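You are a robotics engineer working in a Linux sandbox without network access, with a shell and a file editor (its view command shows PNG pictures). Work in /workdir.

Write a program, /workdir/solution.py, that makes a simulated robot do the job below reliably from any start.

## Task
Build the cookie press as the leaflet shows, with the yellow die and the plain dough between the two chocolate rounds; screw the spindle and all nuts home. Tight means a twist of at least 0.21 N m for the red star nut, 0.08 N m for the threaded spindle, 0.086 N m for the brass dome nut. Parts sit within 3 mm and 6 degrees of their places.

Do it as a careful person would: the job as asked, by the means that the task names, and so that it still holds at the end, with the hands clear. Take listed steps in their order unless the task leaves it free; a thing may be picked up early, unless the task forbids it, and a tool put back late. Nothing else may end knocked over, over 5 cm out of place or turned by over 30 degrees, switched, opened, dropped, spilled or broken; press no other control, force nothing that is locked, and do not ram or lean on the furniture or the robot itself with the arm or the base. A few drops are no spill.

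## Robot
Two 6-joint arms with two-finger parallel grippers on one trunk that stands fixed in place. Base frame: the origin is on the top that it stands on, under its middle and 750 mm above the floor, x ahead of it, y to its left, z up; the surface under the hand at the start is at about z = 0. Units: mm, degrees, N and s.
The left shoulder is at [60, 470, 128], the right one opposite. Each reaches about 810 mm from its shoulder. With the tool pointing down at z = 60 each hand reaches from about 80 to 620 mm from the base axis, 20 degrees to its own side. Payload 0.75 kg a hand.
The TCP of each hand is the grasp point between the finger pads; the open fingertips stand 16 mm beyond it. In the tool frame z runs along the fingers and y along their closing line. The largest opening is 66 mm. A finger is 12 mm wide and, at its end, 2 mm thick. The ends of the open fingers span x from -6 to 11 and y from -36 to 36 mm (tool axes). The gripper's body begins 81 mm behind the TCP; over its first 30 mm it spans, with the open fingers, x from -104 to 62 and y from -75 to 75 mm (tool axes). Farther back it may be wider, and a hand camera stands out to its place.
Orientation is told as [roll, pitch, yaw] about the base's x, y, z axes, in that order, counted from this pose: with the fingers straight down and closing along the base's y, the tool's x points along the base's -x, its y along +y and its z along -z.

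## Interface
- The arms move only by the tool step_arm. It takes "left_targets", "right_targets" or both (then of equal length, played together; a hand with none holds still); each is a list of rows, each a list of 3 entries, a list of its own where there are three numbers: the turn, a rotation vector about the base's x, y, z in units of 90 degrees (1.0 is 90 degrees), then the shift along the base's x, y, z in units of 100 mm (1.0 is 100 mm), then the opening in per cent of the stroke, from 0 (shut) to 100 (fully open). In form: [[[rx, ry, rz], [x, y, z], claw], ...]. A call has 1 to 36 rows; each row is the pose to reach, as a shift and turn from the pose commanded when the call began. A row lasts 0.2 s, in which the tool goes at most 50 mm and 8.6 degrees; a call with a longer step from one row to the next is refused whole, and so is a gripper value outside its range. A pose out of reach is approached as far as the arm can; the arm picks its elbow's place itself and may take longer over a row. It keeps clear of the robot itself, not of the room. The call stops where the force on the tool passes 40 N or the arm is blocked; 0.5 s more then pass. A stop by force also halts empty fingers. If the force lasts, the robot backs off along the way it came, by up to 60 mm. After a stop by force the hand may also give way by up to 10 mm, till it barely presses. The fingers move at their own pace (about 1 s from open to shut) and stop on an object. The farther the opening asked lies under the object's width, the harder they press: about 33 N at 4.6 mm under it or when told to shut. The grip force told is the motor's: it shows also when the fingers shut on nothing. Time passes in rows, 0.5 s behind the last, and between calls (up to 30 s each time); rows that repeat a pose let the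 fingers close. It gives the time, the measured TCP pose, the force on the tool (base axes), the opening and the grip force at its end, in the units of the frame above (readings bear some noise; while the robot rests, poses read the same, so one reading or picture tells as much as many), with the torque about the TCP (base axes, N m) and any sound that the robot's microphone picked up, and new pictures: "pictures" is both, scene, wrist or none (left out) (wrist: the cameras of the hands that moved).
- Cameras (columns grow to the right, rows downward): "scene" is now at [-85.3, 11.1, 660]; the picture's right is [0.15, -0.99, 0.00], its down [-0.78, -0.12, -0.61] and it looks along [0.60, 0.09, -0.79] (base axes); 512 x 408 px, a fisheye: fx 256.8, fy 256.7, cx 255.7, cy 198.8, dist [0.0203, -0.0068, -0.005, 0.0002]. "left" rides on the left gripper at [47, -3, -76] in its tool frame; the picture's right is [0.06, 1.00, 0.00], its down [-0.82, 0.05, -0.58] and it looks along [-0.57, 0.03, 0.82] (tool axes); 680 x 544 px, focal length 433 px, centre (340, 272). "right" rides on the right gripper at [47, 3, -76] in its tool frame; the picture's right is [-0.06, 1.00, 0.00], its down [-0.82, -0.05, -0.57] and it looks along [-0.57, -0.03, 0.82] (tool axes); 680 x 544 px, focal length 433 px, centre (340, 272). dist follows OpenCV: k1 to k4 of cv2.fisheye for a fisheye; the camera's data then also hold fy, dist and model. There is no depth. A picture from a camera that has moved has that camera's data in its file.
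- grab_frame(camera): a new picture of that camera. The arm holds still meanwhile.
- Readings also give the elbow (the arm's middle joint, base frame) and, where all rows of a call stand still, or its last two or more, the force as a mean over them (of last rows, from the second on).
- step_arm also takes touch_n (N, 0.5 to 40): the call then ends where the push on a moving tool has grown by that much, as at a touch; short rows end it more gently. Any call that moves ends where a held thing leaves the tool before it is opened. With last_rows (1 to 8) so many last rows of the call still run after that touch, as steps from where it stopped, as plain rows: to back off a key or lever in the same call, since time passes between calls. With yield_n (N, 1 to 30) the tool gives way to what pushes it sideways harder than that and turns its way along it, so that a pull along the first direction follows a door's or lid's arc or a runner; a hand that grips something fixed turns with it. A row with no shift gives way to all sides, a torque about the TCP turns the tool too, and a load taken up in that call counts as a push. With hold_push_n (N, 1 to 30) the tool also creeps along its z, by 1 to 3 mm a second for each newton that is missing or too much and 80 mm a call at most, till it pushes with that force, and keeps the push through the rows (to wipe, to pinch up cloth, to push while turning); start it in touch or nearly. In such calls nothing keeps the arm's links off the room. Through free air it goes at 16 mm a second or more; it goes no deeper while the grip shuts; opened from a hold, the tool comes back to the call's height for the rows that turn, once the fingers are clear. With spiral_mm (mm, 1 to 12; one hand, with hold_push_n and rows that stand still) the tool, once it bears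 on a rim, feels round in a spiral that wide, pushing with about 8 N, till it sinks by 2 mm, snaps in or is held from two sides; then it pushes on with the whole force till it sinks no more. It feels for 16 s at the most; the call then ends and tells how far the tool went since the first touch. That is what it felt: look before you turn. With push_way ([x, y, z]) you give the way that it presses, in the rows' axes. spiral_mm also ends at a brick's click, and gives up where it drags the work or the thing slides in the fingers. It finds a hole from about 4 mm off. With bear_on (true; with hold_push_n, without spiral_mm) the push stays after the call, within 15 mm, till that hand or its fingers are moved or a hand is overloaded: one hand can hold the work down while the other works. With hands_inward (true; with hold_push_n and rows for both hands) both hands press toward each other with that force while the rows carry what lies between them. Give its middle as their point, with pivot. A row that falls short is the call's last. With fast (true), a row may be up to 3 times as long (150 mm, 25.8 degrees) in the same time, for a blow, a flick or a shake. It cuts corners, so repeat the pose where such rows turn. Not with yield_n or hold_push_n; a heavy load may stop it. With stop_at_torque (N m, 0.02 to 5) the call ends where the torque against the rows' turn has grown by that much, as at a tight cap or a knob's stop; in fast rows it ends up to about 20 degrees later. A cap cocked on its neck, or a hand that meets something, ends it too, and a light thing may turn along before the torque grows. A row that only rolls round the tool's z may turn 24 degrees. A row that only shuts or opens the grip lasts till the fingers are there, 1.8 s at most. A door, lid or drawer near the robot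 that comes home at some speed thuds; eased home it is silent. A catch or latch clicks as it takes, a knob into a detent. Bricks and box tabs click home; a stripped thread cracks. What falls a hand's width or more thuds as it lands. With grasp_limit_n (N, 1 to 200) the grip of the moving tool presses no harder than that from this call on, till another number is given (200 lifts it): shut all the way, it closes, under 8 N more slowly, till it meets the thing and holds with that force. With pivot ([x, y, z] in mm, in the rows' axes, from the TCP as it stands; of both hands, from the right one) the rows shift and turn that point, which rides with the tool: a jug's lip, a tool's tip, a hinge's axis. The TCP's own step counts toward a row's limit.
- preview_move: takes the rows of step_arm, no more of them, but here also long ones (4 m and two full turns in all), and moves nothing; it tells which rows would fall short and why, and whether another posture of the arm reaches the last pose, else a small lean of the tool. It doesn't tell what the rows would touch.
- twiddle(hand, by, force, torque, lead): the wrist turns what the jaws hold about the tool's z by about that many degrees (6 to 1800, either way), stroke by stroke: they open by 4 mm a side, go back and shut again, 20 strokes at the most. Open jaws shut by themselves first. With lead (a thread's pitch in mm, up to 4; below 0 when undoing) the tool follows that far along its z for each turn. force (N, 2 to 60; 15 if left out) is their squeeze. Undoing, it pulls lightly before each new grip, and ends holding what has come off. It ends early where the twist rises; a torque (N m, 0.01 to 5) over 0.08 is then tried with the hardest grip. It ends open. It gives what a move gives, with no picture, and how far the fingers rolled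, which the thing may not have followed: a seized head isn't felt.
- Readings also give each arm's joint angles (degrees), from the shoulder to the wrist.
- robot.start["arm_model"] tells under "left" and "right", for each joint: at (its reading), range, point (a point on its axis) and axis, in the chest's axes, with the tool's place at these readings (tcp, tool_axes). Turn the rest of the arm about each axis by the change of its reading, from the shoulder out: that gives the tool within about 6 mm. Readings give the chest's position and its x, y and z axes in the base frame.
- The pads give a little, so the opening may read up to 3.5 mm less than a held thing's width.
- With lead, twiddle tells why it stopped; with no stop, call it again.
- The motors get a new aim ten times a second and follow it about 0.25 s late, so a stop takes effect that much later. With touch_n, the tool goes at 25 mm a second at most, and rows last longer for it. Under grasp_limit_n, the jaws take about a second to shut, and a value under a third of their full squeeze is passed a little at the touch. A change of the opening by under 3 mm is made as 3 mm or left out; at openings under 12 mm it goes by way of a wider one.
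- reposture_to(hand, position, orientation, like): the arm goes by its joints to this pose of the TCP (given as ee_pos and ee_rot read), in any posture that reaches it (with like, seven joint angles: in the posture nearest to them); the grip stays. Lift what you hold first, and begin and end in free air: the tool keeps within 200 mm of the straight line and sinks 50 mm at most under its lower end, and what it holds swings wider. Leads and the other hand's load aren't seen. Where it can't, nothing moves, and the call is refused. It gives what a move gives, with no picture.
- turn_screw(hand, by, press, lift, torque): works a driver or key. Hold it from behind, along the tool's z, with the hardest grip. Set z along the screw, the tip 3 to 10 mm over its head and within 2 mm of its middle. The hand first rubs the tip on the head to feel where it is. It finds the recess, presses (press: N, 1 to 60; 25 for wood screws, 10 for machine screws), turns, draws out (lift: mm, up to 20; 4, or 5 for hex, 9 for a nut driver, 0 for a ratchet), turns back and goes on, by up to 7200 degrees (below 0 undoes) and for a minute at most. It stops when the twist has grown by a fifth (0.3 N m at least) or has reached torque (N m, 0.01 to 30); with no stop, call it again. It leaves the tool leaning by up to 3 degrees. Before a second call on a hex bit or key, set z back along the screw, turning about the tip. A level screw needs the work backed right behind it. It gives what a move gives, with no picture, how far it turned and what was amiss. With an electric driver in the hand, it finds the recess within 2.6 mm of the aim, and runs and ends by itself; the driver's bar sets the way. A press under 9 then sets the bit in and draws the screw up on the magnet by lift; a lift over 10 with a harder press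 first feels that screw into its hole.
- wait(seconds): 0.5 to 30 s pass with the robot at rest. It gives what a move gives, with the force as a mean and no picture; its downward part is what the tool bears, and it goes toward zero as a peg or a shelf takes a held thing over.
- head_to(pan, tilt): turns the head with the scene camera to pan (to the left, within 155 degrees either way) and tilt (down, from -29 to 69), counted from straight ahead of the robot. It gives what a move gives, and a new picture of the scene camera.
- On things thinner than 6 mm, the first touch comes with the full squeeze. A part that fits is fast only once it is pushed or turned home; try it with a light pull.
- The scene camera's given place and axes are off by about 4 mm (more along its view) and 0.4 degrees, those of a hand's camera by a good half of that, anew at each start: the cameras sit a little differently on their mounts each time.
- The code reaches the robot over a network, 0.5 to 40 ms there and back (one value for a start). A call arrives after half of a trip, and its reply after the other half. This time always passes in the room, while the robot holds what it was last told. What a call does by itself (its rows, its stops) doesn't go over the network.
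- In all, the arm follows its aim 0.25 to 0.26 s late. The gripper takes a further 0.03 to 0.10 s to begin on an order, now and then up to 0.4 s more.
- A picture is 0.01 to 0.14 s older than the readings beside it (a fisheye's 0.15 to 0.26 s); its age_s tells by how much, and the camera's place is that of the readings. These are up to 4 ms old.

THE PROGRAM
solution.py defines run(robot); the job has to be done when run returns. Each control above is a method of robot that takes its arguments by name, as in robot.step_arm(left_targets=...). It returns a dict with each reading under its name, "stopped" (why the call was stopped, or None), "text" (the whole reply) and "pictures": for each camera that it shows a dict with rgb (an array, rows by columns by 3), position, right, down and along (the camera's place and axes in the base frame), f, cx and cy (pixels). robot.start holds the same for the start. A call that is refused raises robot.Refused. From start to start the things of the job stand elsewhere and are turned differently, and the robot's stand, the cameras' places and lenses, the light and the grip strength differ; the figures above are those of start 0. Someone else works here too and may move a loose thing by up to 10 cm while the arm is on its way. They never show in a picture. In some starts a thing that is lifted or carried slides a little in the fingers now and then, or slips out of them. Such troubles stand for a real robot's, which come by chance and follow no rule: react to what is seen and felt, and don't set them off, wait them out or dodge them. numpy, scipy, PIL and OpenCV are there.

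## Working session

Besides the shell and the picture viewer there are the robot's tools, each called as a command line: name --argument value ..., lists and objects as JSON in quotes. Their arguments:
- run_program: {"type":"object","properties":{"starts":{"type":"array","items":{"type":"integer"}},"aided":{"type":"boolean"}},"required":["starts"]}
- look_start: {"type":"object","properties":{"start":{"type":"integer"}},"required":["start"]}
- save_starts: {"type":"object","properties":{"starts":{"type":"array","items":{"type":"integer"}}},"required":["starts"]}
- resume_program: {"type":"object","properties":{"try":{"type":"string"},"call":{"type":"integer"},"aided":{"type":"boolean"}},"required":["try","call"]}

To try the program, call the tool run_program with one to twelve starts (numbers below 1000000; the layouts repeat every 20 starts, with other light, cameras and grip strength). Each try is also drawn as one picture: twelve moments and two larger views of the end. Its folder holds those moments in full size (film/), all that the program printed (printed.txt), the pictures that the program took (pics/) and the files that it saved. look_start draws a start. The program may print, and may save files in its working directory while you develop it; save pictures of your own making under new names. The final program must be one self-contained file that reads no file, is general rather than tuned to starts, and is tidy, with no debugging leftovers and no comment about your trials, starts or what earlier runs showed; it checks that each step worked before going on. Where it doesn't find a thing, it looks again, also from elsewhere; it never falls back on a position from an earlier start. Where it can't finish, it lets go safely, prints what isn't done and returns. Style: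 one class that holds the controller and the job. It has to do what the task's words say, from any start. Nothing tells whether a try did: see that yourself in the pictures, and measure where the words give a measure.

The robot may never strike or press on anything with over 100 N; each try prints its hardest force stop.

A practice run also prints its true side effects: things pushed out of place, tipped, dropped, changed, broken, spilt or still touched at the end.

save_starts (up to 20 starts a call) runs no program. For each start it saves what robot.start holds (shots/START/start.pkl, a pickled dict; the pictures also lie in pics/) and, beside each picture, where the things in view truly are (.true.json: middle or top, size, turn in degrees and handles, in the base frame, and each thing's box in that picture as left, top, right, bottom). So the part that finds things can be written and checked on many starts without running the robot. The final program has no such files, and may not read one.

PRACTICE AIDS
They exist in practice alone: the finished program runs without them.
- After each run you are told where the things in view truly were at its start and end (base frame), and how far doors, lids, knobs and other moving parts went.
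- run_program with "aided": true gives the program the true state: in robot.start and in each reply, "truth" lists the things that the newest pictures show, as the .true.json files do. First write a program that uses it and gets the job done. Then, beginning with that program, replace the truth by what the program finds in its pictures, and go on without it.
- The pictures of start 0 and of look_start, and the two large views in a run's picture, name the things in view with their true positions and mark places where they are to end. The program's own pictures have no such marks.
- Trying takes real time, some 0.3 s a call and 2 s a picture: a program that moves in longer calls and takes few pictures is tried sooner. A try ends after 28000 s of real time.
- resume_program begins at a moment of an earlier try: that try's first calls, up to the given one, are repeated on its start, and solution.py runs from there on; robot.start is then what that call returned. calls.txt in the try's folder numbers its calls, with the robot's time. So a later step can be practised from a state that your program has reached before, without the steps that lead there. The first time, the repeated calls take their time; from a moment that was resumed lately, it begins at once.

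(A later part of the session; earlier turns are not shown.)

```bash
cd /workdir && cat src/40_calib.py src/50_arms.py
```

```text
# ------------------------------------------------------------- calibration

# An arm's errors: joint offsets, joint sag per N m, the offsets of its camera and of its shoulder.
ERROR_SPREAD = np.array([1.5, 1, 1, 3, 3, 3, 0.01, 0.05, 0.15, 0.5, 0.5, 0.3,
                         0.15, 0.15, 0.2, 0.2, 0.2, 0.2, 4, 3, 2, 0.2, 0.2, 0.01])
FINGERTIP_EDGES = np.array([[(8.6, 33, 16), (-1.2, 33, 16)], [(-1.2, 33, 16), (-4.7, 33, -4)],
                            [(8.6, 35, 16), (12.9, 43, -4)]])


def mount_shift(views):
    """How far a hand's camera sits from its given place, told by the open fingertips."""
    rows = []
    for start, end in np.vstack([FINGERTIP_EDGES, FINGERTIP_EDGES * [1, -1, 1]]):
        across = unit(np.cross(end - start, views[0].mount[:3, 3] - start))
        facing = unit(np.cross(across, end - start))
        rows += [np.r_[point, facing, unit(across - facing), 0] for point in np.linspace(start, end, 12)[2:-2]]
    tips = Record(solids=[], edges=np.array(rows), flanks=np.zeros((0, 4)), colour="black")
    blur = Record(camera=np.mean([v.mount for v in views], 0), lab=np.mean([v.lab for v in views], 0),
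                  focal=views[0].focal, centre=views[0].centre, free=np.ones_like(views[0].free))
    return -fit([blur], tips, pose(), pose(), [9, 9, 9, 0.01, 0.01, 0.01], reaches=(30, 16, 8, 4, 2, 2))[:3, 3]


def matched_pairs(first, second):
    """Indices of the features of two views that show the same spot."""
    if min(len(first.spots), len(second.spots)) < 10:
        return np.zeros((0, 2), int)
    likeness = first.marks @ second.marks.T
    best = np.partition(likeness, -2, axis=1)[:, -2:]
    pairs = np.c_[np.arange(len(best)), likeness.argmax(1)][1 - best[:, 1] < 0.6 * (1 - best[:, 0])]
    pixels = first.spots[pairs[:, 0]], second.spots[pairs[:, 1]]
    along = first.camera[:3, 3] + unit(rays(first, pixels[0])) * np.geomspace(100, 800, 30)[:, None, None]
    likely = (unit(along - second.camera[:3, 3]) * unit(rays(second, pixels[1]))).sum(2).max(0) > np.cos(0.14)
    if likely.sum() < 12:
        return pairs[:0]
    flat = [(p[likely] - view.centre) / view.focal for p, view in zip(pixels, (first, second))]
    agree = cv2.findEssentialMat(*flat, np.eye(3), cv2.RANSAC, 0.999, 1 / first.focal)[1]
    return pairs[:0] if agree is None or agree.sum() < 12 else pairs[likely][agree.ravel() > 0]


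def feature_tracks(views):
    """View, spot number and pixel of each sighting of a spot that shows in three views."""
    sift = cv2.SIFT_create(1500, contrastThreshold=0.02)
    for view in views:
        keys, marks = sift.detectAndCompute(cv2.cvtColor(view.rgb, cv2.COLOR_RGB2GRAY), view.free)
        view.spots = np.reshape([key.pt for key in keys], (-1, 2)) - 0.25
        view.marks = unit(np.sqrt(marks)) if keys else None
    starts = np.cumsum([0] + [len(view.spots) for view in views])
    links = np.vstack([matched_pairs(views[a], views[b]) + starts[[a, b]]
                       for a, b in combinations(range(len(views)), 2)])
    graph = sparse.coo_matrix((np.ones(len(links)), tuple(links.T)), shape=(starts[-1],) * 2)
    spot = connected_components(graph, directed=False)[1]
    owner = np.repeat(np.arange(len(views)), np.diff(starts))
    _, twin, twins = np.unique(spot * len(views) + owner, return_inverse=True, return_counts=True)
    keep = twins[twin] == 1
    keep &= np.bincount(spot, keep)[spot] >= 3
    return owner[keep], np.unique(spot[keep], return_inverse=True)[1], np.vstack([v.spots for v in views])[keep]


def block_matrix(blocks, columns, width):
    """A sparse matrix of stacked blocks, each with its own columns."""
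    count, height, _ = blocks.shape
    rows, columns = np.broadcast_arrays(np.arange(count * height).reshape(count, height, 1), columns[:, None])
    return sparse.csr_matrix((blocks.ravel(), (rows.ravel(), columns.ravel())), shape=(count * height, width))


def calibrate(arms, views):
    """Bundle adjustment: sets the arms' errors, and gives the spots that fit well."""
    owner, spot, pixels = feature_tracks(views)
    if len(spot) < 300:
        raise Setback("too little to see for calibrating the arms")
    places = np.zeros((spot.max() + 1, 3))
    for index, view in enumerate(views):
        mine = owner == index
        places[spot[mine]] += view.camera[:3, 3] + 400 * unit(rays(view, pixels[mine]))
    places /= np.bincount(spot)[:, None]
    spread = np.r_[np.tile(ERROR_SPREAD, 2), np.full(6 * len(views), 0.06)]
    for arm in arms:
        arm.errors[12:15] = mount_shift([view for view in views if view.arm is arm])
    expected = np.r_[arms[0].errors, arms[1].errors, np.zeros(6 * len(views))]
    unknown = expected.copy()
    triples = np.arange(places.size).reshape(-1, 3)
    for tolerance in np.maximum(100 * 0.7 ** np.arange(24), 0.5):
        miss, by_place = np.zeros((len(spot), 2)), np.zeros((len(spot), 2, 3))
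        by_error, columns = np.zeros((len(spot), 2, 30)), np.zeros((len(spot), 30), int)
        for index, view in enumerate(views):
            mine, arm = owner == index, view.arm
            slots = np.r_[24 * HANDS.index(arm.hand) + np.arange(24), 48 + 6 * index + np.arange(6)]
            tool, knots, axes = true_chain(arm, view.joints + unknown[slots[24:]])
            view.camera = tool @ mount_error(arm) @ view.mount
            points = places[spot[mine]]
            local = carry(inverse(view.camera), points)
            depth = np.maximum(local[:, 2, None, None], 50)
            rate = np.dstack([np.eye(2) + 0 * depth, -local[:, :2, None] / depth]) * view.focal / depth
            rate = rate @ view.camera[:3, :3].T
            by_joint, by_turn, by_tilt = (
                -rate @ np.radians(np.cross(about, points[:, None] - pivot)).transpose(0, 2, 1)
                for about, pivot in ((axes, knots), (tool[:3, :3].T, tool[:3, 3]), (np.eye(3), knots[0])))
            by_error[mine] = np.dstack([by_joint, by_joint * weight_torques(arm.hand, view.joints),
                                        -rate @ tool[:3, :3], by_turn, -rate, by_tilt, by_joint])
            miss[mine], by_place[mine], columns[mine] = pixels[mine] - project(view, points), rate, slots
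        weight = 1 / np.hypot(tolerance, norm(miss))[:, None]
        outer = block_matrix(by_error * weight[:, None], columns, len(unknown))
        inner = block_matrix(by_place * weight[:, None], triples[spot], places.size)
        firmness = np.tile(np.eye(3) * 1e-5, (len(places), 1, 1))
        np.add.at(firmness, spot, by_place.transpose(0, 2, 1) @ by_place * weight[:, None] ** 2)
        give = block_matrix(np.linalg.inv(firmness), triples, places.size)
        link, pull = outer.T @ inner, (miss * weight).ravel()
        matrix = (outer.T @ outer - link @ give @ link.T).toarray() + np.diag(spread ** -2)
        step = np.linalg.solve(matrix, outer.T @ pull - link @ (give @ (inner.T @ pull)) - (unknown - expected) / spread ** 2)
        places += np.clip(give @ (inner.T @ pull - link.T @ step), -80, 80).reshape(-1, 3)
        unknown += step
        for arm, errors in zip(arms, unknown[:48].reshape(2, 24)):
            arm.errors = errors.copy()
    dbg("calibrated", len(places), np.median(norm(miss)), np.bincount(owner, norm(miss) < 1), '\n', arms[0].errors, '\n', arms[1].errors, '\n', np.sqrt(np.diag(np.linalg.inv(matrix)))[:48].reshape(2, 24))
    return places[np.bincount(spot, norm(miss) < 0.8) >= 3]


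# -------------------------------------------------------------- controller

# Tool poses of the left arm (place; roll, pitch, yaw), mirrored for the right one.
CALIBRATION_POSES = (
    ((360, 160, 270), 0, -10, -40), ((420, 140, 310), -30, -10, -30), ((390, 140, 360), -20, -10, 40),
    ((400, 300, 380), -30, 20, 30), ((240, 410, 380), -30, -10, 40), ((300, 340, 340), -20, -50, 10),
    ((190, 190, 320), 30, -50, -30), ((150, 180, 285), -40, -10, -10), ((150, 260, 290), -40, 0, 60),
    ((280, 420, 200), -40, -10, 30))
SURVEY_POSES = (
    ((270, 530, 230), 0, 15, 0), ((420, 500, 230), 0, 10, 0), ((410, 340, 250), 0, 10, 0),
    ((330, 330, 250), 0, 15, 0), ((220, 330, 260), 0, 15, 0), ((140, 160, 260), -15, 15, 0),
    ((250, 140, 260), -10, 15, 0), ((350, 140, 260), -15, 15, 0))
PARKING_POSE = ((250, 400, 270), 0, 0, 0)
OPEN = 66.0
EYE, GAZE = np.array([47.0, 0, -76]), unit(np.array([-0.42, 0, 0.91]))
WORK_SPOT = np.array([150.0, 60, 0])


class Setback(Exception):
    """A step did not work this time."""


def cheapest(options, failure="no way to do it"):
    """The option whose first entry is least."""
    best = min(options, key=lambda option: option[0], default=None)
    if best is None:
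        raise Setback(failure)
    return best


def ways_round(at, step):
    """A part's pose, spun to each of the ways that it can be gripped."""
    if abs(at[2, 2]) < 0.5:
        return [spun(at, heading(at[2, :2]) + spin) for spin in (0, 180)]
    return [spun(at, spin) for spin in range(0, 360, step)]


def fit_step(thing):
    """The turn between the ways that a part can be fitted."""
    return 180 if thing.form.repeat == 180 else 10


def sided(arm, place, roll, pitch, yaw):
    side = SIDE[arm.hand]
    return tool_pose(np.multiply(place, [1, side, 1]), roll * side, pitch, yaw * side)


def paced(hand, path, speed):
    """Rows along a dense joint path that speed up and slow down gently; speed is in mm a row."""
    tools = [chain(hand, joints)[0] for joints in path]
    steps = np.array([offset(b, a) for a, b in zip(tools, tools[1:])])
    costs = np.max([norm(steps[:, :3]), norm(steps[:, 3:]) * 5.8, np.abs(np.diff(path, axis=0)).max(1) * 3.5], 0)
    costs = np.r_[0, np.cumsum(costs + 1e-9)]
    for count in range(1, 1000):
        ramp = np.arange(1, count + 1)
        profile = np.minimum(np.minimum(ramp, ramp[::-1]) * 14.0 - 6.0, speed)
        if profile.sum() >= costs[-1]:
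            break
    marks = np.cumsum(profile) / profile.sum() * costs[-1]
    return list(np.transpose([np.interp(marks, costs, column) for column in np.transpose(path)]))


class CookiePress:
    """The controller and the job."""

    def __init__(self, robot):
        self.robot = robot
        self.dice = np.random.default_rng(0)
        self.arms = [Record(hand=hand, errors=np.zeros(24), cast=np.ones(3), lead=np.zeros(6), strain=np.zeros(6),
                            opening=OPEN, load=None, parked=True) for hand in HANDS]
        self.things = {}
        self.fixtures = robot_points()
        self.note(robot.start)

    # ---- moving

    def note(self, reply):
        """Takes the arms' state from a reply."""
        for arm in self.arms:
            arm.reading = tool_pose(reply[arm.hand + "_ee_pos"], *reply[arm.hand + "_ee_rot"])
            arm.joints = joints_for(arm.hand, arm.reading)
            arm.tool = true_chain(arm, arm.joints)[0]
            arm.width = reply[arm.hand + "_gripper_width"]
            if arm.load:
                self.put(arm.load, arm.tool @ arm.hold)
        self.reply = reply

    def play(self, *moves, **options):
        """Plays joint rows, given as (arm, rows), leading each joint by its friction."""
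        for first in range(0, max(len(rows) for _, rows in moves), 36):
            count = min(36, max(len(rows) for _, rows in moves) - first)
            targets, aims = {}, []
            for arm, rows in moves:
                origin = chain(arm.hand, arm.joints + arm.lead)[0]
                before, lead, targets[arm.hand + "_targets"] = arm.joints, arm.lead, []
                for index in range(first, first + count):
                    joints = rows[min(index, len(rows) - 1)]
                    lead = np.clip(lead + 12 * (joints - before), -FRICTION_PLAY, FRICTION_PLAY)
                    step = offset(chain(arm.hand, joints + lead)[0], origin)
                    targets[arm.hand + "_targets"].append(
                        [(step[3:] / 90).tolist(), (step[:3] / 100).tolist(), 100 * arm.opening / OPEN])
                    before = joints
                aims.append(before + lead)
            self.note(self.robot.step_arm(**targets, **options))
            for (arm, _), aim in zip(moves, aims):
                lag = (aim - arm.joints) * (self.reply["stopped"] is None)
                arm.lead = np.clip(lag, -FRICTION_PLAY, FRICTION_PLAY)
                arm.strain = arm.strain + lag - arm.lead
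            if self.reply["stopped"]:
                raise Setback(self.reply["stopped"])

    def sweep(self, arm, stations, speed=42.0):
        """Rows that take the arm's joints through these stations."""
        stations = [arm.joints] + list(stations)
        return [row for a, b in zip(stations, stations[1:]) for row in paced(arm.hand, np.linspace(a, b, 25), speed)]

    def glide(self, arm, tool, speed=20.0, **options):
        """Moves the tool along a straight line."""
        path = [arm.joints] + [readings_for(arm, blend(arm.tool, tool, s)) for s in np.linspace(0.1, 1, 10)]
        if min(joint_room(joints) for joints in path[1:]) < -8:
            raise Setback("out of reach")
        self.play((arm, paced(arm.hand, path, speed)), **options)

    def nudge(self, arm, tool, tip, advance=(0, 0, 0)):
        """One small step that brings a point of the tool, above all, toward its aim, and then on by advance.

        The big joints stick and jump, so the wrist stands in for small moves of theirs.
        """
        at, points, axes = true_chain(arm, arm.joints)
        weights = np.array([1, 1, 0.3, 0.9, 0.9, 1.5])
        miss = (0.75 * offset(tool @ pose(tip), at @ pose(tip)) + np.r_[advance, 0, 0, 0]) * weights
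        rates = np.c_[np.radians(np.cross(axes, carry(at, tip) - points)), axes].T * weights[:, None]
        free = np.ones(6, bool)
        for _ in range(3):
            step = np.zeros(6)
            used = rates[:, free]
            step[free] = np.linalg.solve(used.T @ used + 0.01 * np.eye(free.sum()), used.T @ miss)
            free[:3] &= (np.abs(step) > np.where(step * arm.lead > 0, 0.08, 0.25))[:3]
        self.play((arm, [arm.joints + step]))

    def settle(self, arm, tool, tip=(0, 0, 0), within=0.6):
        """Corrects the tool until a point of it is this near to its aim sideways."""
        for _ in range(10):
            miss = offset(tool @ pose(tip), arm.tool @ pose(tip))
            dbg("  settle", miss)
            if norm(miss[:2]) < within and abs(miss[2]) < 0.4 + within and norm(miss[3:]) < 0.2 + within:
                return
            self.nudge(arm, tool, tip)

    def feel(self, arm, tool, tip, stride, way=-Z):
        """Steps along a way toward a pose until something holds the tool up; tells how far is left."""
        def left():
            return (carry(tool, tip) - carry(arm.tool, tip)) @ way

        pressed = 0.0
        while pressed < 2.5 and left() > 0.5:
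            before = left()
            step = np.clip(before, 1.5, stride)
            arm.strain *= pressed > 0
            self.nudge(arm, moved(tool, -way * before), tip, way * step)
            pressed = max(0.0, pressed + 0.9 * step - (before - left()) - 0.3)
            dbg("  feel", offset(tool @ pose(tip), arm.tool @ pose(tip)), round(pressed, 1), self.reply[arm.hand + "_ft_force"])
        return left()

    def relax(self, arm):
        """Takes back what the arm was told beyond where it got to."""
        arm.lead, arm.strain = arm.lead + arm.strain, np.zeros(6)
        self.play((arm, [arm.joints]))

    def set_fingers(self, arm, opening, **options):
        arm.opening = min(opening, OPEN)
        self.play((arm, [arm.joints] * 2), **options)

    def move_both(self, station):
        self.play(*[(arm, self.sweep(arm, [joints_for(arm.hand, sided(arm, *station))])) for arm in self.arms])

    def obstacles(self, arm, spared=None):
        """Points on all that this arm has to keep clear of."""
        other = self.arms[arm is self.arms[0]]
        spared = [thing.name for root in (spared, arm.load) if root for thing in self.family(root)]
        parked = carry(sided(other, *PARKING_POSE), hand_body(OPEN).corners)
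        return np.vstack([self.fixtures, parked] + [carry(thing.at, thing.form.skin[::2])
                                                    for thing in self.things.values() if thing.name not in spared])

    def travel(self, arm, tool):
        """Takes the tool to a pose round all obstacles, with the other arm out of the way."""
        other = self.arms[arm is self.arms[0]]
        if not other.parked:
            self.park(other)
        arm.parked = False
        load = carry(arm.hold, arm.load.form.skin) if arm.load else None
        body, points = hand_body(max(arm.width, arm.opening), load), self.obstacles(arm)
        goal = readings_for(arm, tool)
        if joint_room(goal) < -6:
            raise Setback("out of reach")
        for margin in (18, 10, 5):
            stations = route(arm, body, goal, points, margin, self.dice)
            if stations is not None:
                dbg("travel", arm.hand, margin, len(stations), goal.round())
                return self.play((arm, self.sweep(arm, stations, 6 + 2 * margin)))
        raise Setback("no free way for the arm")

    def park(self, arm):
        self.travel(arm, sided(arm, *PARKING_POSE))
        arm.parked = True
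```

```bash
cd /workdir && cat src/60_look.py src/70_handle.py src/80_job.py
```

```text
    # ---- looking

    def look(self, *arms):
        """A view from each of these hands, taken at rest."""
        self.play(*[(arm, [arm.joints]) for arm in arms], pictures="wrist")
        return [self.view_from(arm) for arm in arms]

    def view_from(self, arm):
        picture = self.reply["pictures"][arm.hand]
        camera = pose(picture["position"], turn(turn_of(np.transpose([picture[k] for k in ("right", "down", "along")]))))
        view = Record(arm=arm, joints=arm.joints, mount=inverse(arm.reading) @ camera, rgb=picture["rgb"],
                      focal=picture["f"], centre=np.array([picture["cx"], picture["cy"]]) - 0.5, width=arm.width)
        develop(view)
        return view

    def look_at(self, point, earlier=(), subject=None, distances=(150, 210, 280)):
        """A view of a point from a free stance, and from another side than the earlier views."""
        ring, others, body, options = point + at_height(circle(14, 8), 0), self.others(subject), hand_body(OPEN), []
        for arm in self.arms:
            points = self.obstacles(arm)
            for distance, pitch, yaw in product(distances, (10, -10, -30), range(-90, 91, 22)):
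                tool = tool_pose(point, 0, pitch, heading(point - SHOULDER[arm.hand]) + yaw) @ pose(-EYE - distance * GAZE)
                joints, eye = readings_for(arm, tool), carry(tool, EYE)
                if joint_room(joints) > 0 and tool[2, 3] > 90 and arm_gap(arm, body, joints, points) > 18:
                    novelty = min([35] + [angle(eye - point, view.camera[:3, 3] - point) for view in earlier]) / 35
                    cost = distance / 400 + norm((joints - arm.joints) * JOINT_LEVERS) / 1200 + 0.3 * arm.parked
                    options.append((cost - novelty - 2 * uncovered(eye, ring, others).mean(), arm, tool))
        _, arm, tool = cheapest(options, "no stance to look from")
        self.travel(arm, tool)
        arm.opening = OPEN
        return self.look(arm)

    # ---- knowing where things are

    def others(self, thing):
        return [(other.form, other.at) for other in self.things.values() if other is not thing]

    def family(self, thing):
        """A thing and all that is fitted on it."""
        return [thing] + [member for other in self.things.values() if other.parent == thing.name
                          for member in self.family(other)]

    def put(self, thing, at):
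        for member in self.family(thing)[1:]:
            member.at = at @ inverse(thing.at) @ member.at
        thing.at = pose(at[:3, 3], turn(turn_of(at)))

    def survey(self):
        """Calibrates the arms, and finds the fixtures and all things."""
        self.play(*[(arm, self.sweep(arm, [arm.joints + [0, -7, 0, 0, 7, 0]])) for arm in self.arms])
        views = []
        for station in CALIBRATION_POSES + SURVEY_POSES:
            self.move_both(station)
            views += self.look(*self.arms)
        spots = calibrate(self.arms, views)
        for arm in self.arms:
            arm.cast = colour_cast([view for view in views[:2 * len(CALIBRATION_POSES)] if view.arm is arm])
        for view in views:
            develop(view)
        self.move_both(PARKING_POSE)
        self.leaflet = leaflet_points(spots, self.dice)
        self.fixtures = np.vstack([self.fixtures, self.leaflet])
        missing = []
        for kind, form in FORMS.items():
            for name in [step.part for step in LEAFLET if step.part.startswith(kind)] or [kind]:
                thing = Record(name=name, form=form, grasp=GRASPS.get(kind), at=pose(-Z * 1e3), parent=None)
                self.things[name] = thing
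                if not self.search(thing, views, self.tiles()):
                    missing.append(thing)
        self.level(views)
        for colour, height in (("board or mat", 10), ("cloth", 30), ("cloth", 50)):
            points = coloured_points(views, colour, height)
            for thing in self.things.values():
                if thing.form.colour != "teal" and lowest(thing.form, thing.at) < height - 5:
                    points = points[norm((points - middle_of(thing.form, thing.at))[:, :2]) > thing.form.radius + height / 4]
            self.fixtures = np.vstack([self.fixtures, points])
        for thing in missing:
            self.hunt(thing)

    def level(self, views):
        """Tilts and shifts the arms' frame so that the upright things stand on their supports."""
        things = [thing for thing in self.things.values() if angle(thing.at[:3, 2], Z) < 1 and thing.at[2, 3] > -5]
        places = np.array([fit(best_views(views, thing.form, thing.at, 5), thing.form, thing.at, thing.at,
                               [3, 3, 3, 0.05, 0.05, 3], self.others(thing))[:3, 3] for thing in things])
        heights, use = wrap(places[:, 2], 10), np.ones(len(places), bool)
        for tolerance in (2, 1, 1):
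            plane = np.linalg.lstsq(at_height(places[use, :2], 1), heights[use], rcond=None)[0]
            use = np.abs(at_height(places[:, :2], 1) @ plane - heights) < tolerance
        dbg("level", plane * [57, 57, 1], heights - at_height(places[:, :2], 1) @ plane)
        change = pose(-Z * plane[2], swing(np.r_[-plane[:2], 1], Z))
        for arm in self.arms:
            shoulder = pose(SHOULDER[arm.hand])
            arm.errors[18:] = offset(change @ stepped(shoulder, arm.errors[18:]), shoulder)
        for view in views:
            view.camera = change @ view.camera
        for thing in self.things.values():
            if thing.at[2, 3] > -5:
                self.put(thing, at_rest(views, thing.form, change @ thing.at, self.others(thing))[1])
        self.note(self.reply)

    def tiles(self, middle=(0, 0, 0), radius=np.inf):
        """Places on the table to search, round a middle and in front of the leaflet."""
        tiles = grid(range(30, 600, TILE), range(-500, 680, TILE), [0])
        foot = self.leaflet[self.leaflet[:, 2] == 0]
        front = np.interp(tiles[:, 1], foot[:, 1], foot[:, 0], np.inf, np.inf)
        return tiles[(norm((tiles - middle)[:, :2]) < radius) & (tiles[:, 0] < front + 10)]

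    def search(self, thing, views, tiles):
        """Finds a loose thing in these views, however it lies; tells whether it did."""
        form, hits = thing.form, [(0, None)]
        for tilt in form.tilts:
            hits += [(score, at) for score, at in candidates(views, form, tiles, tilt, self.others(thing))
                     if norm(self.leaflet - middle_of(form, at)).min() > 16]
            score, at = max(hits, key=lambda hit: hit[0])
            if score > 0.92 * form.clarity:
                break
        dbg("search", thing.name, round(score, 2), at is not None and (middle_of(form, at), angle(at[:3, 2], Z).round()))
        if score > 0.7 * form.clarity:
            self.put(thing, at)
        return score > 0.7 * form.clarity

    def hunt(self, thing):
        """Looks for a loose thing, from where it was last known outward."""
        last = middle_of(thing.form, thing.at) * [1, 1, 0]
        places = sorted(grid((130, 280, 430), range(-400, 600, 160), [0]), key=lambda place: norm(place - last))
        for place in [last] + places if thing.at[2, 3] > -50 else places:
            views = []
            for _ in range(3):
                views += self.look_at(place + Z * 20, views, thing, (260, 330))
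                if len(views) > 1 and self.search(thing, views, self.tiles(place, 170)):
                    return
        raise Setback(f"the {thing.name} is nowhere to be seen")

    def track(self, thing, views, near, far):
        """Brings a thing's pose up to date from these views; tells whether they show it."""
        score, at = polish(views, thing.form, thing.at, near, far, self.others(thing), self.dice)
        dbg_fit(self, thing, views, score, at)
        if score > 0.6 * thing.form.clarity:
            self.put(thing, at)
        return score > 0.6 * thing.form.clarity

    def track_upright(self, thing, views):
        return self.track(thing, views, [1.5, 1.5, 0.3, 0.15, 0.15, 1], [5, 5, 0.3, 0.15, 0.15, 4])

    def measure_load(self, arm, views):
        """Sees how the held part sits in the fingers."""
        near, far = (covariance(slack, arm.tool) for slack in ([1, 0.5, 0.7, 0.7, 1.5, 1], [4, 0.7, 4, 1, 7, 2]))
        if not self.track(arm.load, views, near, far) and arm.width < arm.load.grasp.width - 5:
            raise Setback(f"the {arm.load.name} has left the fingers")
        arm.hold = inverse(arm.tool) @ arm.load.at

    # ---- planning

    def stance(self, arm, tools, checks, points):
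        """The cost and pose of the best of these tool poses; checks are (body, rise, way back)."""
        best = np.inf, None
        for tool in tools:
            if joint_room(readings_for(arm, tool)) < 0:
                continue
            stations = [readings_for(arm, backed(moved(tool, Z * rise), back)) for _, rise, back in checks]
            room = min(map(joint_room, stations))
            cost = 3 / (room + 3) + abs(stations[0][5]) / 600 + abs(stations[0][3]) / 400 if room > 0 else np.inf
            for (body, _, _), joints in zip(checks, stations):
                if cost < best[0]:
                    gap = arm_gap(arm, body, joints, points, 14)
                    cost += 1 / (gap + 0.5) if gap > 0.4 else np.inf
            if cost < best[0]:
                best = cost, tool
        return best

    def plan(self, thing, seats, step):
        """The best arm and tool poses for taking a thing to one of these seats, or None."""
        hold, options = thing.grasp, []
        pitches = [0] if step.thread else sorted(range(-90, 91, 10), key=abs)
        for arm in self.arms:
            points = self.obstacles(arm, thing)
            for pitch in pitches:
                cost = (pitch / 45) ** 2 + abs(pitch) / 100
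                if options and cost + 0.8 > cheapest(options)[0]:
                    continue
                grip = grip_pose(hold, pitch, 0 if step.thread else 3)
                wide, loose = hand_body(min(hold.width + 14, OPEN)), hand_body(hold.width + 8)
                loaded = hand_body(hold.width, carry(inverse(grip), thing.form.skin))
                taking, pick = self.stance(arm, [at @ grip for at in ways_round(thing.at, hold.step)],
                                           [(wide, 0, 0), (wide, 0, 20), (wide, 0, 45), (loose, 25, 0),
                                            (loaded, hold.lift, 0)], points)
                if pick is None:
                    continue
                rises = np.linspace(step.fall, step.entry + 10, 3)
                setting, place = self.stance(arm, [at @ grip for seat in seats for at in ways_round(seat, fit_step(thing))],
                                             [(loose, rise, 0) for rise in rises] + [(loose, step.fall, 35),
                                             (loaded, step.entry + 20, 0)], points)
                if place is not None:
                    options.append((cost + taking + setting, Record(arm=arm, pick=pick, place=place, grip=grip)))
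                    dbg("  option", arm.hand, pitch, round(taking, 2), round(setting, 2), readings_for(arm, pick).round(), readings_for(arm, place).round())
        return cheapest(options)[1] if options else None

    # ---- handling

    def grip(self, arm, thing, tool):
        """Goes to a thing, looks at it once more and shuts the fingers on it."""
        hold, grip = thing.grasp, inverse(thing.at) @ tool
        arm.opening = min(hold.width + 14, OPEN)
        self.travel(arm, backed(tool, 45))
        lean = 0.1 if angle(thing.at[:3, 2], Z) < 1.5 else 2
        if not self.track(thing, self.look(arm), [1.5, 1.5, 0.4, lean, lean, 2], [5, 5, 0.4, lean, lean, 6]):
            raise Setback(f"the {thing.name} is no longer there")
        tool, tip = thing.at @ grip, Z * 13
        self.glide(arm, backed(tool, 24))
        if self.feel(arm, tool, tip, 8, tool[:3, 2]) > 2:
            raise Setback(f"something is in the way to the {thing.name}")
        self.settle(arm, tool, tip, 0.7)
        self.set_fingers(arm, 0, grasp_limit_n=hold.force)
        dbg("gripped", thing.name, arm.width, self.reply[arm.hand + "_finger_force"])
        if not -4.5 < arm.width - hold.width < 2.5:
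            raise Setback(f"the grip on the {thing.name} failed")
        arm.strain = np.zeros(6)
        arm.load, arm.hold = thing, inverse(arm.tool) @ thing.at
        arm.hold[1, 3] -= carry(arm.hold @ grip, tip)[1]

    def let_go(self, arm):
        self.relax(arm)
        thing, arm.load = arm.load, None
        self.set_fingers(arm, thing.grasp.width + 8)
        self.glide(arm, backed(arm.tool, 35), 12)

    def seat_of(self, step):
        return self.things[step.onto].at @ step.place

    def aim(self, arm, seat, like):
        """The tool pose, turned about like the given one, at which the load is on a seat."""
        spin = heading((inverse(seat) @ like @ arm.hold)[:3, 0])
        if fit_step(arm.load) == 180:
            spin -= wrap(spin, 180)
        return spun(seat, spin) @ inverse(arm.hold)

    def sight(self, arm, step, hover):
        """Looks past the load at what it is to go onto, from both sides, and at the load itself."""
        target, load = self.things[step.onto], arm.load
        mouth = carry(self.seat_of(step), Z * step.entry)
        rim = carry(target.at, target.form.edges[:, :3])
        rim = rim[(np.abs(rim[:, 2] - mouth[2]) < 2) & (norm(rim - mouth) < load.form.radius + 12)][::2]
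        body, points = hand_body(arm.width, carry(arm.hold, load.form.skin)), self.obstacles(arm)
        view, views = self.look(arm)[0], []
        self.measure_load(arm, [view])
        mount = inverse(arm.tool) @ view.camera
        for side in (1, -1):
            options = []
            for aside, ahead, rise in product((12, 25, 45), (0, 15, 30), (0, 25, 60, 110)):
                tool = moved(hover, side * aside * hover[:3, 1] + ahead * np.cross(hover[:3, 1], Z) + Z * rise)
                joints = readings_for(arm, tool)
                if joint_room(joints) > 0 and arm_gap(arm, body, joints, points) > 7:
                    view.camera = tool @ mount
                    seen = in_sight(view, rim, [(load.form, tool @ arm.hold)]).mean()
                    options.append((norm([aside - 25, ahead, rise]) / 200 - seen, tool))
                    dbg_skip("  sight", aside, ahead, rise, seen)
            self.travel(arm, cheapest(options + [(1, hover)])[1])
            views += self.look(arm)
            self.measure_load(arm, views[-1:])
            hide(views[-1], load.form, load.at)
        self.put(load, pose(-Z * 1e3))
        seen = self.track_upright(target, views)
        self.note(self.reply)
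        if not seen:
            raise Setback(f"the {target.name} is no longer there")

    def set_in(self, arm, step, like):
        """Lines the load up with its seat and feels it down as far as the hand goes."""
        self.travel(arm, moved(like, Z * (step.entry + 20)))
        for attempt, shift in enumerate([(0, 0), (0, 0), *circle(1.5, 3), *circle(1.8, 3, 60)]):
            if attempt in (0, 1, 5):
                self.sight(arm, step, moved(self.aim(arm, self.seat_of(step), like), Z * (step.entry + 14)))
            tool = moved(self.aim(arm, self.seat_of(step), like), (*shift, 0))
            tip = arm.hold[:3, 3]
            self.travel(arm, moved(tool, Z * (step.entry + 7)))
            self.settle(arm, moved(tool, Z * (step.entry + 2.5)), tip)
            inside = step.entry - 6 if step.thread else max(step.fall, step.entry - 6)
            left = self.feel(arm, moved(tool, Z * inside), tip, 2.5) + inside
            if left < inside + 1 and not step.thread:
                left = self.feel(arm, moved(tool, Z * step.fall), tip, 7) + step.fall
            dbg("set in", step.part, attempt, "left", round(left, 1), "depth", round(step.entry - left, 1))
            if left < (step.entry - 1 if step.thread else step.fall + 1.5):
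                return
            self.relax(arm)
            self.glide(arm, moved(arm.tool, Z * (step.entry + 10 - left)), 10)
        raise Setback(f"the {step.part} does not go in")

    def bring(self, thing, step):
        """Takes a thing to its seat, by way of a stand or the table where one grip won't do."""
        plan = self.plan(thing, [self.seat_of(step)], step)
        if not plan:
            self.hand_on(thing)
            plan = self.plan(thing, [self.seat_of(step)], step)
        if not plan:
            raise Setback(f"no grip takes the {thing.name} to its place")
        self.lift(plan, thing)
        self.set_in(plan.arm, step, plan.place)
        return plan.arm

    def lift(self, plan, thing):
        self.grip(plan.arm, thing, plan.pick)
        self.glide(plan.arm, moved(plan.arm.tool, Z * thing.grasp.lift), 14)

    def hand_on(self, thing):
        """Stands a thing upright where it can be gripped from above."""
        if thing.name == STAND.part:
            step, seats = STAND, [self.seat_of(STAND)]
        else:
            step, seats = seating(thing.name, None, 0, 0), [pose(place) for place in self.free_places(thing)]
        plan = self.plan(thing, seats, step)
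        if not plan:
            raise Setback(f"the {thing.name} cannot be gripped")
        arm = plan.arm
        self.lift(plan, thing)
        if step is STAND:
            self.set_in(arm, step, plan.place)
        else:
            self.travel(arm, moved(plan.place, Z * 20))
            self.measure_load(arm, self.look(arm))
            self.feel(arm, self.aim(arm, plan.place @ inverse(plan.grip), plan.place), arm.hold[:3, 3], 6)
        self.let_go(arm)
        self.inspect(thing, self.look(arm))

    def free_places(self, thing):
        """A few clear places on the table, as near as may be to both arms."""
        places, points = grid(range(110, 400, 15), range(-150, 200, 15), [0]), self.obstacles(self.arms[0], thing)
        room = np.array([(norm((points - place)[:, :2]) - 0.25 * points[:, 2]).min() for place in places])
        reach = np.max([norm(places - SHOULDER[hand]) + 40 * SIDE[hand] for hand in HANDS], 0)
        return places[np.argsort(reach - 8 * np.minimum(room, thing.form.radius + 25))[:3]]

    def inspect(self, thing, views=()):
        """Sees from two sides how a thing that was let go has come to rest."""
        views = list(views)
        while len(views) < 2:
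            views += self.look_at(middle_of(thing.form, thing.at), views, thing)
        return self.track(thing, views, [1.5, 1.5, 1.5, 1.5, 1.5, 10], [3, 3, 5, 6, 6, 20])

    # ---- the job

    def fetch_base(self):
        """Slides the base by a collar to where both arms work on it, with its posts one behind the other."""
        base = self.things["base"]
        for _ in range(4):
            if norm(base.at[:3, 3] - WORK_SPOT) < 20 and abs(wrap(heading(base.at[:3, 0]), 180)) < 12:
                return
            _, arm, tools = cheapest(self.slides(base), "the base cannot be slid")
            dbg("slide", arm.hand, readings_for(arm, tools[0]).round(), readings_for(arm, tools[-1]).round())
            self.grip(arm, base, tools[0])
            path = [arm.joints] + [readings_for(arm, tool) for tool in tools[1:]]
            self.play((arm, paced(arm.hand, path, 12)))
            dbg("slid", offset(tools[-1], arm.tool), arm.strain, self.reply[arm.hand + "_ft_force"])
            arm.strain = np.zeros(6)
            self.let_go(arm)
            base.at = pose(base.at[:3, 3] * [1, 1, 0], turn(Z * heading(base.at[:3, 0])))
            self.glide(arm, moved(backed(arm.tool, 30), Z * 30))
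            self.hunt(base)
        raise Setback("the base does not come to the work spot")

    def slides(self, base):
        """The ways to slide the base: cost, arm and tool poses."""
        hand, slab = hand_body(base.grasp.width + 14), hand_body(0, base.form.skin)
        slab.limits = slab.limits[-1:]
        around = [self.obstacles(arm, base) for arm in self.arms]
        for flip, end, wait in product((0, 180), (0, 180), (0, 0.3, 0.55)):
            first, last = spun(base.at, flip) @ pose(-X * POST_X), spun(pose(WORK_SPOT), end) @ pose(-X * POST_X)
            change, collars = np.r_[last[:3, 3] - first[:3, 3], 0, 0, wrap(end - heading(first[:3, 0]))], []
            for share in np.linspace(0, 1, 16):
                late = max(0, share - wait) / (1 - wait)
                collars.append(stepped(first, change * [share, late, 0, 0, 0, late]))
            gap = min(hand_gap(slab, collar @ pose(X * POST_X), around[0], 15) for collar in collars[2:-1])
            cost = abs(change[5]) / 90 + unit(change[:3]) @ first[:3, 0] + wait - gap / 8
            if abs(change[5]) > 125:
                continue
            for (arm, points), pitch, yaw in product(zip(self.arms, around), (-50, -60), range(0, 360, 15)):
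                grip = spun(pose(), yaw) @ grip_pose(base.grasp, pitch)
                tools = [collar @ grip for collar in collars]
                stations = [readings_for(arm, tool) for tool in (*tools[::3], backed(tools[0], 45), backed(tools[-1], 65))]
                room = min(map(joint_room, stations))
                if room > 0:
                    gap = min(*(3 * hand_gap(hand, backed(pose(-X * POST_X) @ grip, back), base.form.skin)
                                for back in (0, 20, 45, 70)),
                              *(arm_gap(arm, hand, joints, points) for joints in stations))
                    if gap > 5:
                        yield cost + 3 / (room + 3) + 5 / gap + np.abs(stations)[:, 3].max() / 300, arm, tools

    def fit_part(self, step):
        thing, target = self.things[step.part], self.things[step.onto]
        arm = self.bring(thing, step)
        if step.thread:
            self.screw(arm, step)
        self.let_go(arm)
        self.put(thing, spun(self.seat_of(step), heading((inverse(self.seat_of(step)) @ thing.at)[:3, 0])))
        self.inspect(thing, self.look(arm))
        dbg("seated", step.part, offset(thing.at, self.seat_of(step)))
        thing.parent = target.name

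    def screw(self, arm, step):
        raise Setback("no screwing yet")
```

```bash
cd /workdir && cat mk.py build.py dev_log.py dv.py fake.py exp/fric.py exp/feas.py exp/dry.py; cat py
```

```text
# python mk.py FIRST LAST [run_dir]  : dev build running steps FIRST..LAST (-1 = base), resuming from run_dir/stateFIRST.pkl
import sys,os,zlib,base64,re
a,b=int(sys.argv[1]),int(sys.argv[2])
s='def main(robot):\n    s=CookiePress(robot)\n'
if len(sys.argv)>3:
    d='runs/'+sys.argv[3]
    s+='    restore(s,%r)\n'%base64.b85encode(zlib.compress(open(f'{d}/state{a}.pkl','rb').read())).decode()
    print(re.findall(r'STATE %d .*'%a,open(d+'/log.txt').read()))
else: s+='    s.survey()\n'
if len(sys.argv)>4: s+=''.join('    '+l for l in open(sys.argv[4]))
else: s+=f'''    for k in range({a},{b}+1):
        dbg_state(s,k)
        s.fetch_base() if k<0 else s.fit_part(LEAFLET[k])
    dbg_state(s,{b}+1)
'''
open('/tmp/main.py','w').write(s);os.system('python build.py /tmp/main.py')
import sys,glob
s=''.join(open(f).read() for f in sorted(glob.glob('/workdir/src/*.py')))
if len(sys.argv)>1: s+=open('/workdir/dev_log.py').read()+''.join(open(f).read() for f in sys.argv[1:])
else: s=''.join(l for l in s.splitlines(True) if not l.strip().startswith('dbg'))
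open('/workdir/solution.py','w').write(s)
compile(s,'solution.py','exec')


# ---- development only
import pickle, time, traceback, builtins
class Logged:
    def __init__(s, robot):
        s.robot=robot; s.start=robot.start; s.Refused=robot.Refused; s.log=[('start',{},s.slim(robot.start))]; s.f=open('log.txt','w')
    def slim(s,r):
        r=dict(r)
        if r.get('pictures'):
            r['pictures']={k:dict(v,rgb=cv2.imencode('.png',v['rgb'])[1].tobytes()) for k,v in r['pictures'].items()}
        return r
    def __getattr__(s,n):
        def f(**k):
            try: r=getattr(s.robot,n)(**k)
            except s.Refused as e:
                s.log.append((n,k,'Refused: '+str(e))); raise
            s.log.append((n,k,s.slim(r))); s.t=r.get('time_s',s.t)
            return r
        return f
    t=0
def dbg(*a):
    builtins.print('[%d %.0fs]'%(len(ROBOT.log)-1,ROBOT.t),*a,file=ROBOT.f,flush=True)
import os
FITS=[]
def dbg_skip(*a): pass
def dbg_fit(s,thing,views,score,at):
    n=len(ROBOT.log)-1
    dbg('fit',thing.name,round(score,2),offset(at,thing.at),at[:3,3])
    FITS.append((n,thing.name,thing.at,at,score,{k:t.at for k,t in s.things.items()},[(v.call,v.arm.hand,v.camera,v.tool,v.arm.cast,cv2.imencode('.png',v.free)[1]) for v in views]))
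def dbg_state(s,k):
    d={a:b for a,b in s.__dict__.items() if a not in('robot','reply')}
    d['things']={n:Record(**dict(t.__dict__,form=None,grasp=None)) for n,t in s.things.items()}
    d['arms']=[Record(**dict(a.__dict__,load=a.load and a.load.name)) for a in s.arms]
    pickle.dump(d,open('state%s.pkl'%k,'wb'));dbg('STATE',k,'call',len(ROBOT.log)-1)
def restore(s,blob):
    import base64,zlib
    s.__dict__.update(pickle.loads(zlib.decompress(base64.b85decode(blob))))
    for n,t in s.things.items(): k=n.rstrip(' 12');t.form=FORMS[k];t.grasp=GRASPS.get(k)
    for a in s.arms: a.load=a.load and s.things[a.load]
    s.note(s.reply)
_vf=CookiePress.view_from
def _view_from(s,arm):
    v=_vf(s,arm);v.call=len(ROBOT.log)-1;return v
CookiePress.view_from=_view_from
def run(robot):
    global ROBOT
    np.set_printoptions(suppress=True,precision=2,linewidth=200)
    ROBOT=Logged(robot)
    try: main(ROBOT)
    except Exception: dbg(traceback.format_exc()); builtins.print(traceback.format_exc()[-600:])
    finally: pickle.dump(ROBOT.log,open('log.pkl','wb'));pickle.dump(FITS,open('fits.pkl','wb'))
import sys,glob,pickle,os,time
sys.path.insert(0,'/workdir')
from mont import mont
from plot import plot
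for _f in sorted(glob.glob('/workdir/src/*.py'))[:0]: pass
exec(compile(''.join(open(f).read() for f in sorted(glob.glob('/workdir/src/*.py'))),'/workdir/solution.py','exec'))
np.set_printoptions(suppress=True,precision=2,linewidth=200)
dbg=print
def load(run):
    return pickle.load(open(glob.glob(f'/workdir/runs/{run}/log.pkl')[0],'rb'))
def full(r):
    r=dict(r)
    if r.get('pictures'): r['pictures']={k:dict(v,rgb=cv2.imdecode(np.frombuffer(v['rgb'],'u1'),1)) for k,v in r['pictures'].items()}
    return r
def cal(n):
    V,P,T=pickle.load(open(f'/tmp/cal{n}.pkl','rb'))
    for v in V: v.free=np.ones(v.rgb.shape[:2],'u1')
    for v in V[:2]: v.arm.cast=colour_cast([u for u in V[:20] if u.arm is v.arm])
    for v in V: develop(v)
    return V,P,T
NS=(1,2,4,5,7,8,9,14,15,16)
def crop(v,c,mm,S=300,items=(),others=()):
    c=np.asarray(c,float);p=project(v,c);k=S/(mm*v.focal/carry(inverse(v.camera),c)[2])
    im=cv2.warpAffine(np.ascontiguousarray(v.rgb[...,::-1]),np.c_[-k*np.eye(2),S/2+k*p],(S,S),flags=cv2.INTER_CUBIC)
    for form,at in items:
        e=visible_edges(v,form,at,[o for o in list(items)+list(others) if o[1] is not at])
        for q,o in zip(S/2-(e.pixels-p)*k,e.outline): cv2.circle(im,(q*16).astype(int),12,(255,0,255) if o else (0,0,255),-1,cv2.LINE_AA,4)
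    return im
def nearest(V,c,r=15):
    c=np.asarray(c,float);pts=c+grid((-r,r),(-r,r),(0,))
    return sorted([v for v in V if in_sight(v,pts,()).all()],key=lambda v:norm(v.camera[:3,3]-c))
SPIN={1:(382,225,23,115),2:(446,281,23,32),4:(357,328,22,90),7:(430,330,53,-90),16:(456,509,12,89),0:(398,506,12,0)}
DOME={1:(452,-341,21),2:(442,-211,21),5:(407,-163,21),16:(471,-241,21)}
KEY={'base':'base','dish':'dish','cradle':'cradle','cup':'cup','yellow fl':'yellow die','barrel':'barrel','choc':'chocolate dough','plain':'plain dough','piston':'piston','spacer':'spacer','bridge':'bridge','star nut':'star nut','hand grip':'hand grip'}
def truth_items(T):
    return [(k,pose(t['centre'][:2]+t['foot_top_z'][:1],turn(Z*t['yaw'])),t.get('tilt',0)) for t in T for s,k in KEY.items() if s in t['name']]
def overlay(v,items):
    im=np.ascontiguousarray(v.rgb[...,::-1])
    for form,at in items:
        e=visible_edges(v,form,at,[o for o in items if o[1] is not at])
        for q,o in zip(e.pixels,e.outline): cv2.circle(im,(q*16).astype(int),12,(255,0,255) if o else (0,0,255),-1,cv2.LINE_AA,4)
    return im
def truth(n,T):
    G=pickle.load(open('/tmp/gt.pkl','rb'))[n]
    return [(k,G@a,t) for k,a,t in truth_items(T)]
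import sys,pickle,os,numpy as np
sys.path.insert(0,'/workdir')
import solution as S
from scipy.spatial.transform import Rotation as Rot
class Fake:
    class Refused(Exception):pass
    def __init__(s,n):
        s.start=pickle.load(open(f'/workdir/shots/{n}/start.pkl','rb'));s.L=dict(s.start)
    def step_arm(s,**k):
        L=dict(s.L)
        for h in('left','right'):
            if h+'_targets' in k:
                assert len(k[h+'_targets'])<=36
                T0=T1=S.tool_pose(L[h+'_ee_pos'],*L[h+'_ee_rot'])
                for r in k[h+'_targets']:
                    T=S.moved(T0,100*np.array(r[1]),S.turn(90*np.array(r[0])));d=S.offset(T,T1);T1=T
                    assert S.norm(d[:3])<50 and S.norm(d[3:])<8.6,d
                L[h+'_ee_pos']=T[:3,3].round(1).tolist();L[h+'_ee_rot']=Rot.from_matrix(T[:3,:3]@S.DOWN).as_euler('xyz',degrees=True).round(1).tolist()
                n=len(k[h+'_targets']);L[h+'_gripper_width']=r[2]*.66 or L[h+'_gripper_width']-(14 if L[h+'_gripper_width']<65 else 10)
        L['time_s']+=.5+.2*n
        s.L=L;return L
    def __getattr__(s,n): return lambda **k:s.L
os.chdir('/tmp');S.run(Fake(int(sys.argv[1])))
from dv import *
def series(run):
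    log=load(run);out=[]
    for h in HANDS:
        rd=lambda r:tool_pose(r[h+'_ee_pos'],*r[h+'_ee_rot'])
        C=rd(log[0][2]);q0=joints_for(h,C);c0=q0
        for i,(nm,a,r) in enumerate(log):
            if i==0 or isinstance(r,str): continue
            if nm=='twiddle' and a['hand']==h or r.get('stopped'): break
            if nm!='step_arm' or h+'_targets' not in a: continue
            rows=[joints_for(h,moved(C,100*np.array(w[1]),turn(90*np.array(w[0])))) for w in a[h+'_targets']]
            w=a[h+'_targets'][-1];C=moved(C,100*np.array(w[1]),turn(90*np.array(w[0])));c=rows[-1];q=joints_for(h,rd(r))
            out.append(Record(h=h,i=i,n=len(rows),c=c,q=q,dc=c-c0,dq=q-q0,last=c-(rows[-2] if len(rows)>1 else c0),tq=weight_torques(h,q)));q0=q;c0=c
    return out
if __name__=='__main__':
  ims=[]
  for run in sys.argv[1:]:
    S=series(run)
    for h in HANDS:
      for j in range(6):
        im=np.full((300,310,3),255,'u1')
        for y in range(-3,4): cv2.line(im,(0,150-y*50),(310,150-y*50),(200,200,200))
        for s in S:
            if s.h!=h: continue
            x=s.tq[j]*(25,25,50,100,100,300)[j]+(0 if j in(1,2) else 150) if j in(1,2,3,4) else s.i*300/S[-1].i
            d=s.dq[j] if s.n==1 else s.last[j]
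            cv2.circle(im,(int(x),int(150-50*(s.c-s.q)[j])),1 if s.n==1 else 2,(0,0,255) if d>.08 else (255,0,0) if d<-.08 else (150,150,150),-1)
        ims.append(im)
  mont(ims,'v/a.png',6,labels=[i%6 for i in range(len(ims))])
# planning feasibility on detected layouts, no robot
import dv
from dv import *
R=pickle.load(open('/tmp/det.pkl','rb'))
def world(n):
    if os.path.exists(f'/tmp/w{n}.pkl'): return pickle.load(open(f'/tmp/w{n}.pkl','rb'))
    V,P,T=cal(n);F=[robot_points(),leaflet_points(P,np.random.default_rng(0))]
    for colour,height in (("board or mat",10),("cloth",30),("cloth",50)):
        p=coloured_points(V,colour,height)
        for o in R[n]:
            f=FORMS[o[0]]
            if f.colour!='teal' and lowest(f,o[6])<height-5: p=p[norm((p-middle_of(f,o[6]))[:,:2])>f.radius+height/4]
        F.append(p)
    pickle.dump(F,open(f'/tmp/w{n}.pkl','wb'));return F
def work(n):
    dv.dbg=lambda *a:0
    s=CookiePress(Record(start=pickle.load(open(f'shots/{n}/start.pkl','rb'))));s.fixtures=np.vstack(world(n));out=[]
    for o in R[n]:
        k=o[0];names=[x.part for x in LEAFLET if x.part.startswith(k) and x.part not in s.things] or [k];at=o[6].copy();at[2,3]-=wrap(lowest(FORMS[k],at),10)*(angle(at[:3,2],Z)<2)
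        s.things[names[0]]=Record(name=names[0],form=FORMS[k],grasp=GRASPS.get(k),at=at,parent=None)
    b=s.things['base'];t=time.time();o=list(s.slides(b))
    if o: c,arm,tools=cheapest(o);out.append('%s%.1f'%(arm.hand[0],c))
    else: out.append('NONE')
    b.at=pose(WORK_SPOT,turn(Z*(n*7%21-10)))
    def d(p): return 'NONE' if not p else '%s%d'%(p.arm.hand[0],round(np.degrees(np.arctan2(-p.grip[0,2],-p.grip[2,2]))))
    for st in LEAFLET:
        th=s.things[st.part];p=s.plan(th,[s.seat_of(st)],st);txt=''
        if not p:
            st2,seats=(STAND,[s.seat_of(STAND)]) if st.part=='spindle' else (seating(th.name,None,0,0),[pose(x) for x in s.free_places(th)])
            q=s.plan(th,seats,st2);txt=d(q)+'>'
            if q: s.put(th,q.place@inverse(q.grip));p=s.plan(th,[s.seat_of(st)],st)
        out.append(txt+d(p));s.put(th,s.seat_of(st));th.parent=st.onto
    return out+['%.0fs'%(time.time()-t)]
from multiprocessing import Pool
N=[int(a) for a in sys.argv[1:]] or NS;O=Pool(2).map(work,N,1);print(N)
for k,row in zip(['base']+[s.part for s in LEAFLET]+['t'],zip(*O)): print('%-12s'%k[:12],*['%-10s'%x for x in row])
def main(robot):
    global polish
    import sys
    n=int(sys.argv[1]);s=CookiePress(robot);F=pickle.load(open(f'/tmp/w{n}.pkl','rb'));s.fixtures=np.vstack(F);s.leaflet=F[1]
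    for o in pickle.load(open('/tmp/det.pkl','rb'))[n]:
        k=o[0];names=[x.part for x in LEAFLET if x.part.startswith(k) and x.part not in s.things] or [k];at=o[6].copy();at[2,3]-=wrap(lowest(FORMS[k],at),10)*(angle(at[:3,2],Z)<2)
        s.things[names[0]]=Record(name=names[0],form=FORMS[k],grasp=GRASPS.get(k),at=at,parent=None)
    polish=lambda v,f,at,*a,**k:(1,at);CookiePress.search=lambda *a:True
    s.move_both(PARKING_POSE);s.fetch_base();dbg_state(s,0)
    s.screw=lambda *a:0
    for st in LEAFLET: s.fit_part(st)
#!/bin/bash
OMP_NUM_THREADS=1 OPENBLAS_NUM_THREADS=1 PYTHONPATH=$PYTHONPATH:/workdir OPENBLAS_NUM_THREADS=1 exec python "$@"
```

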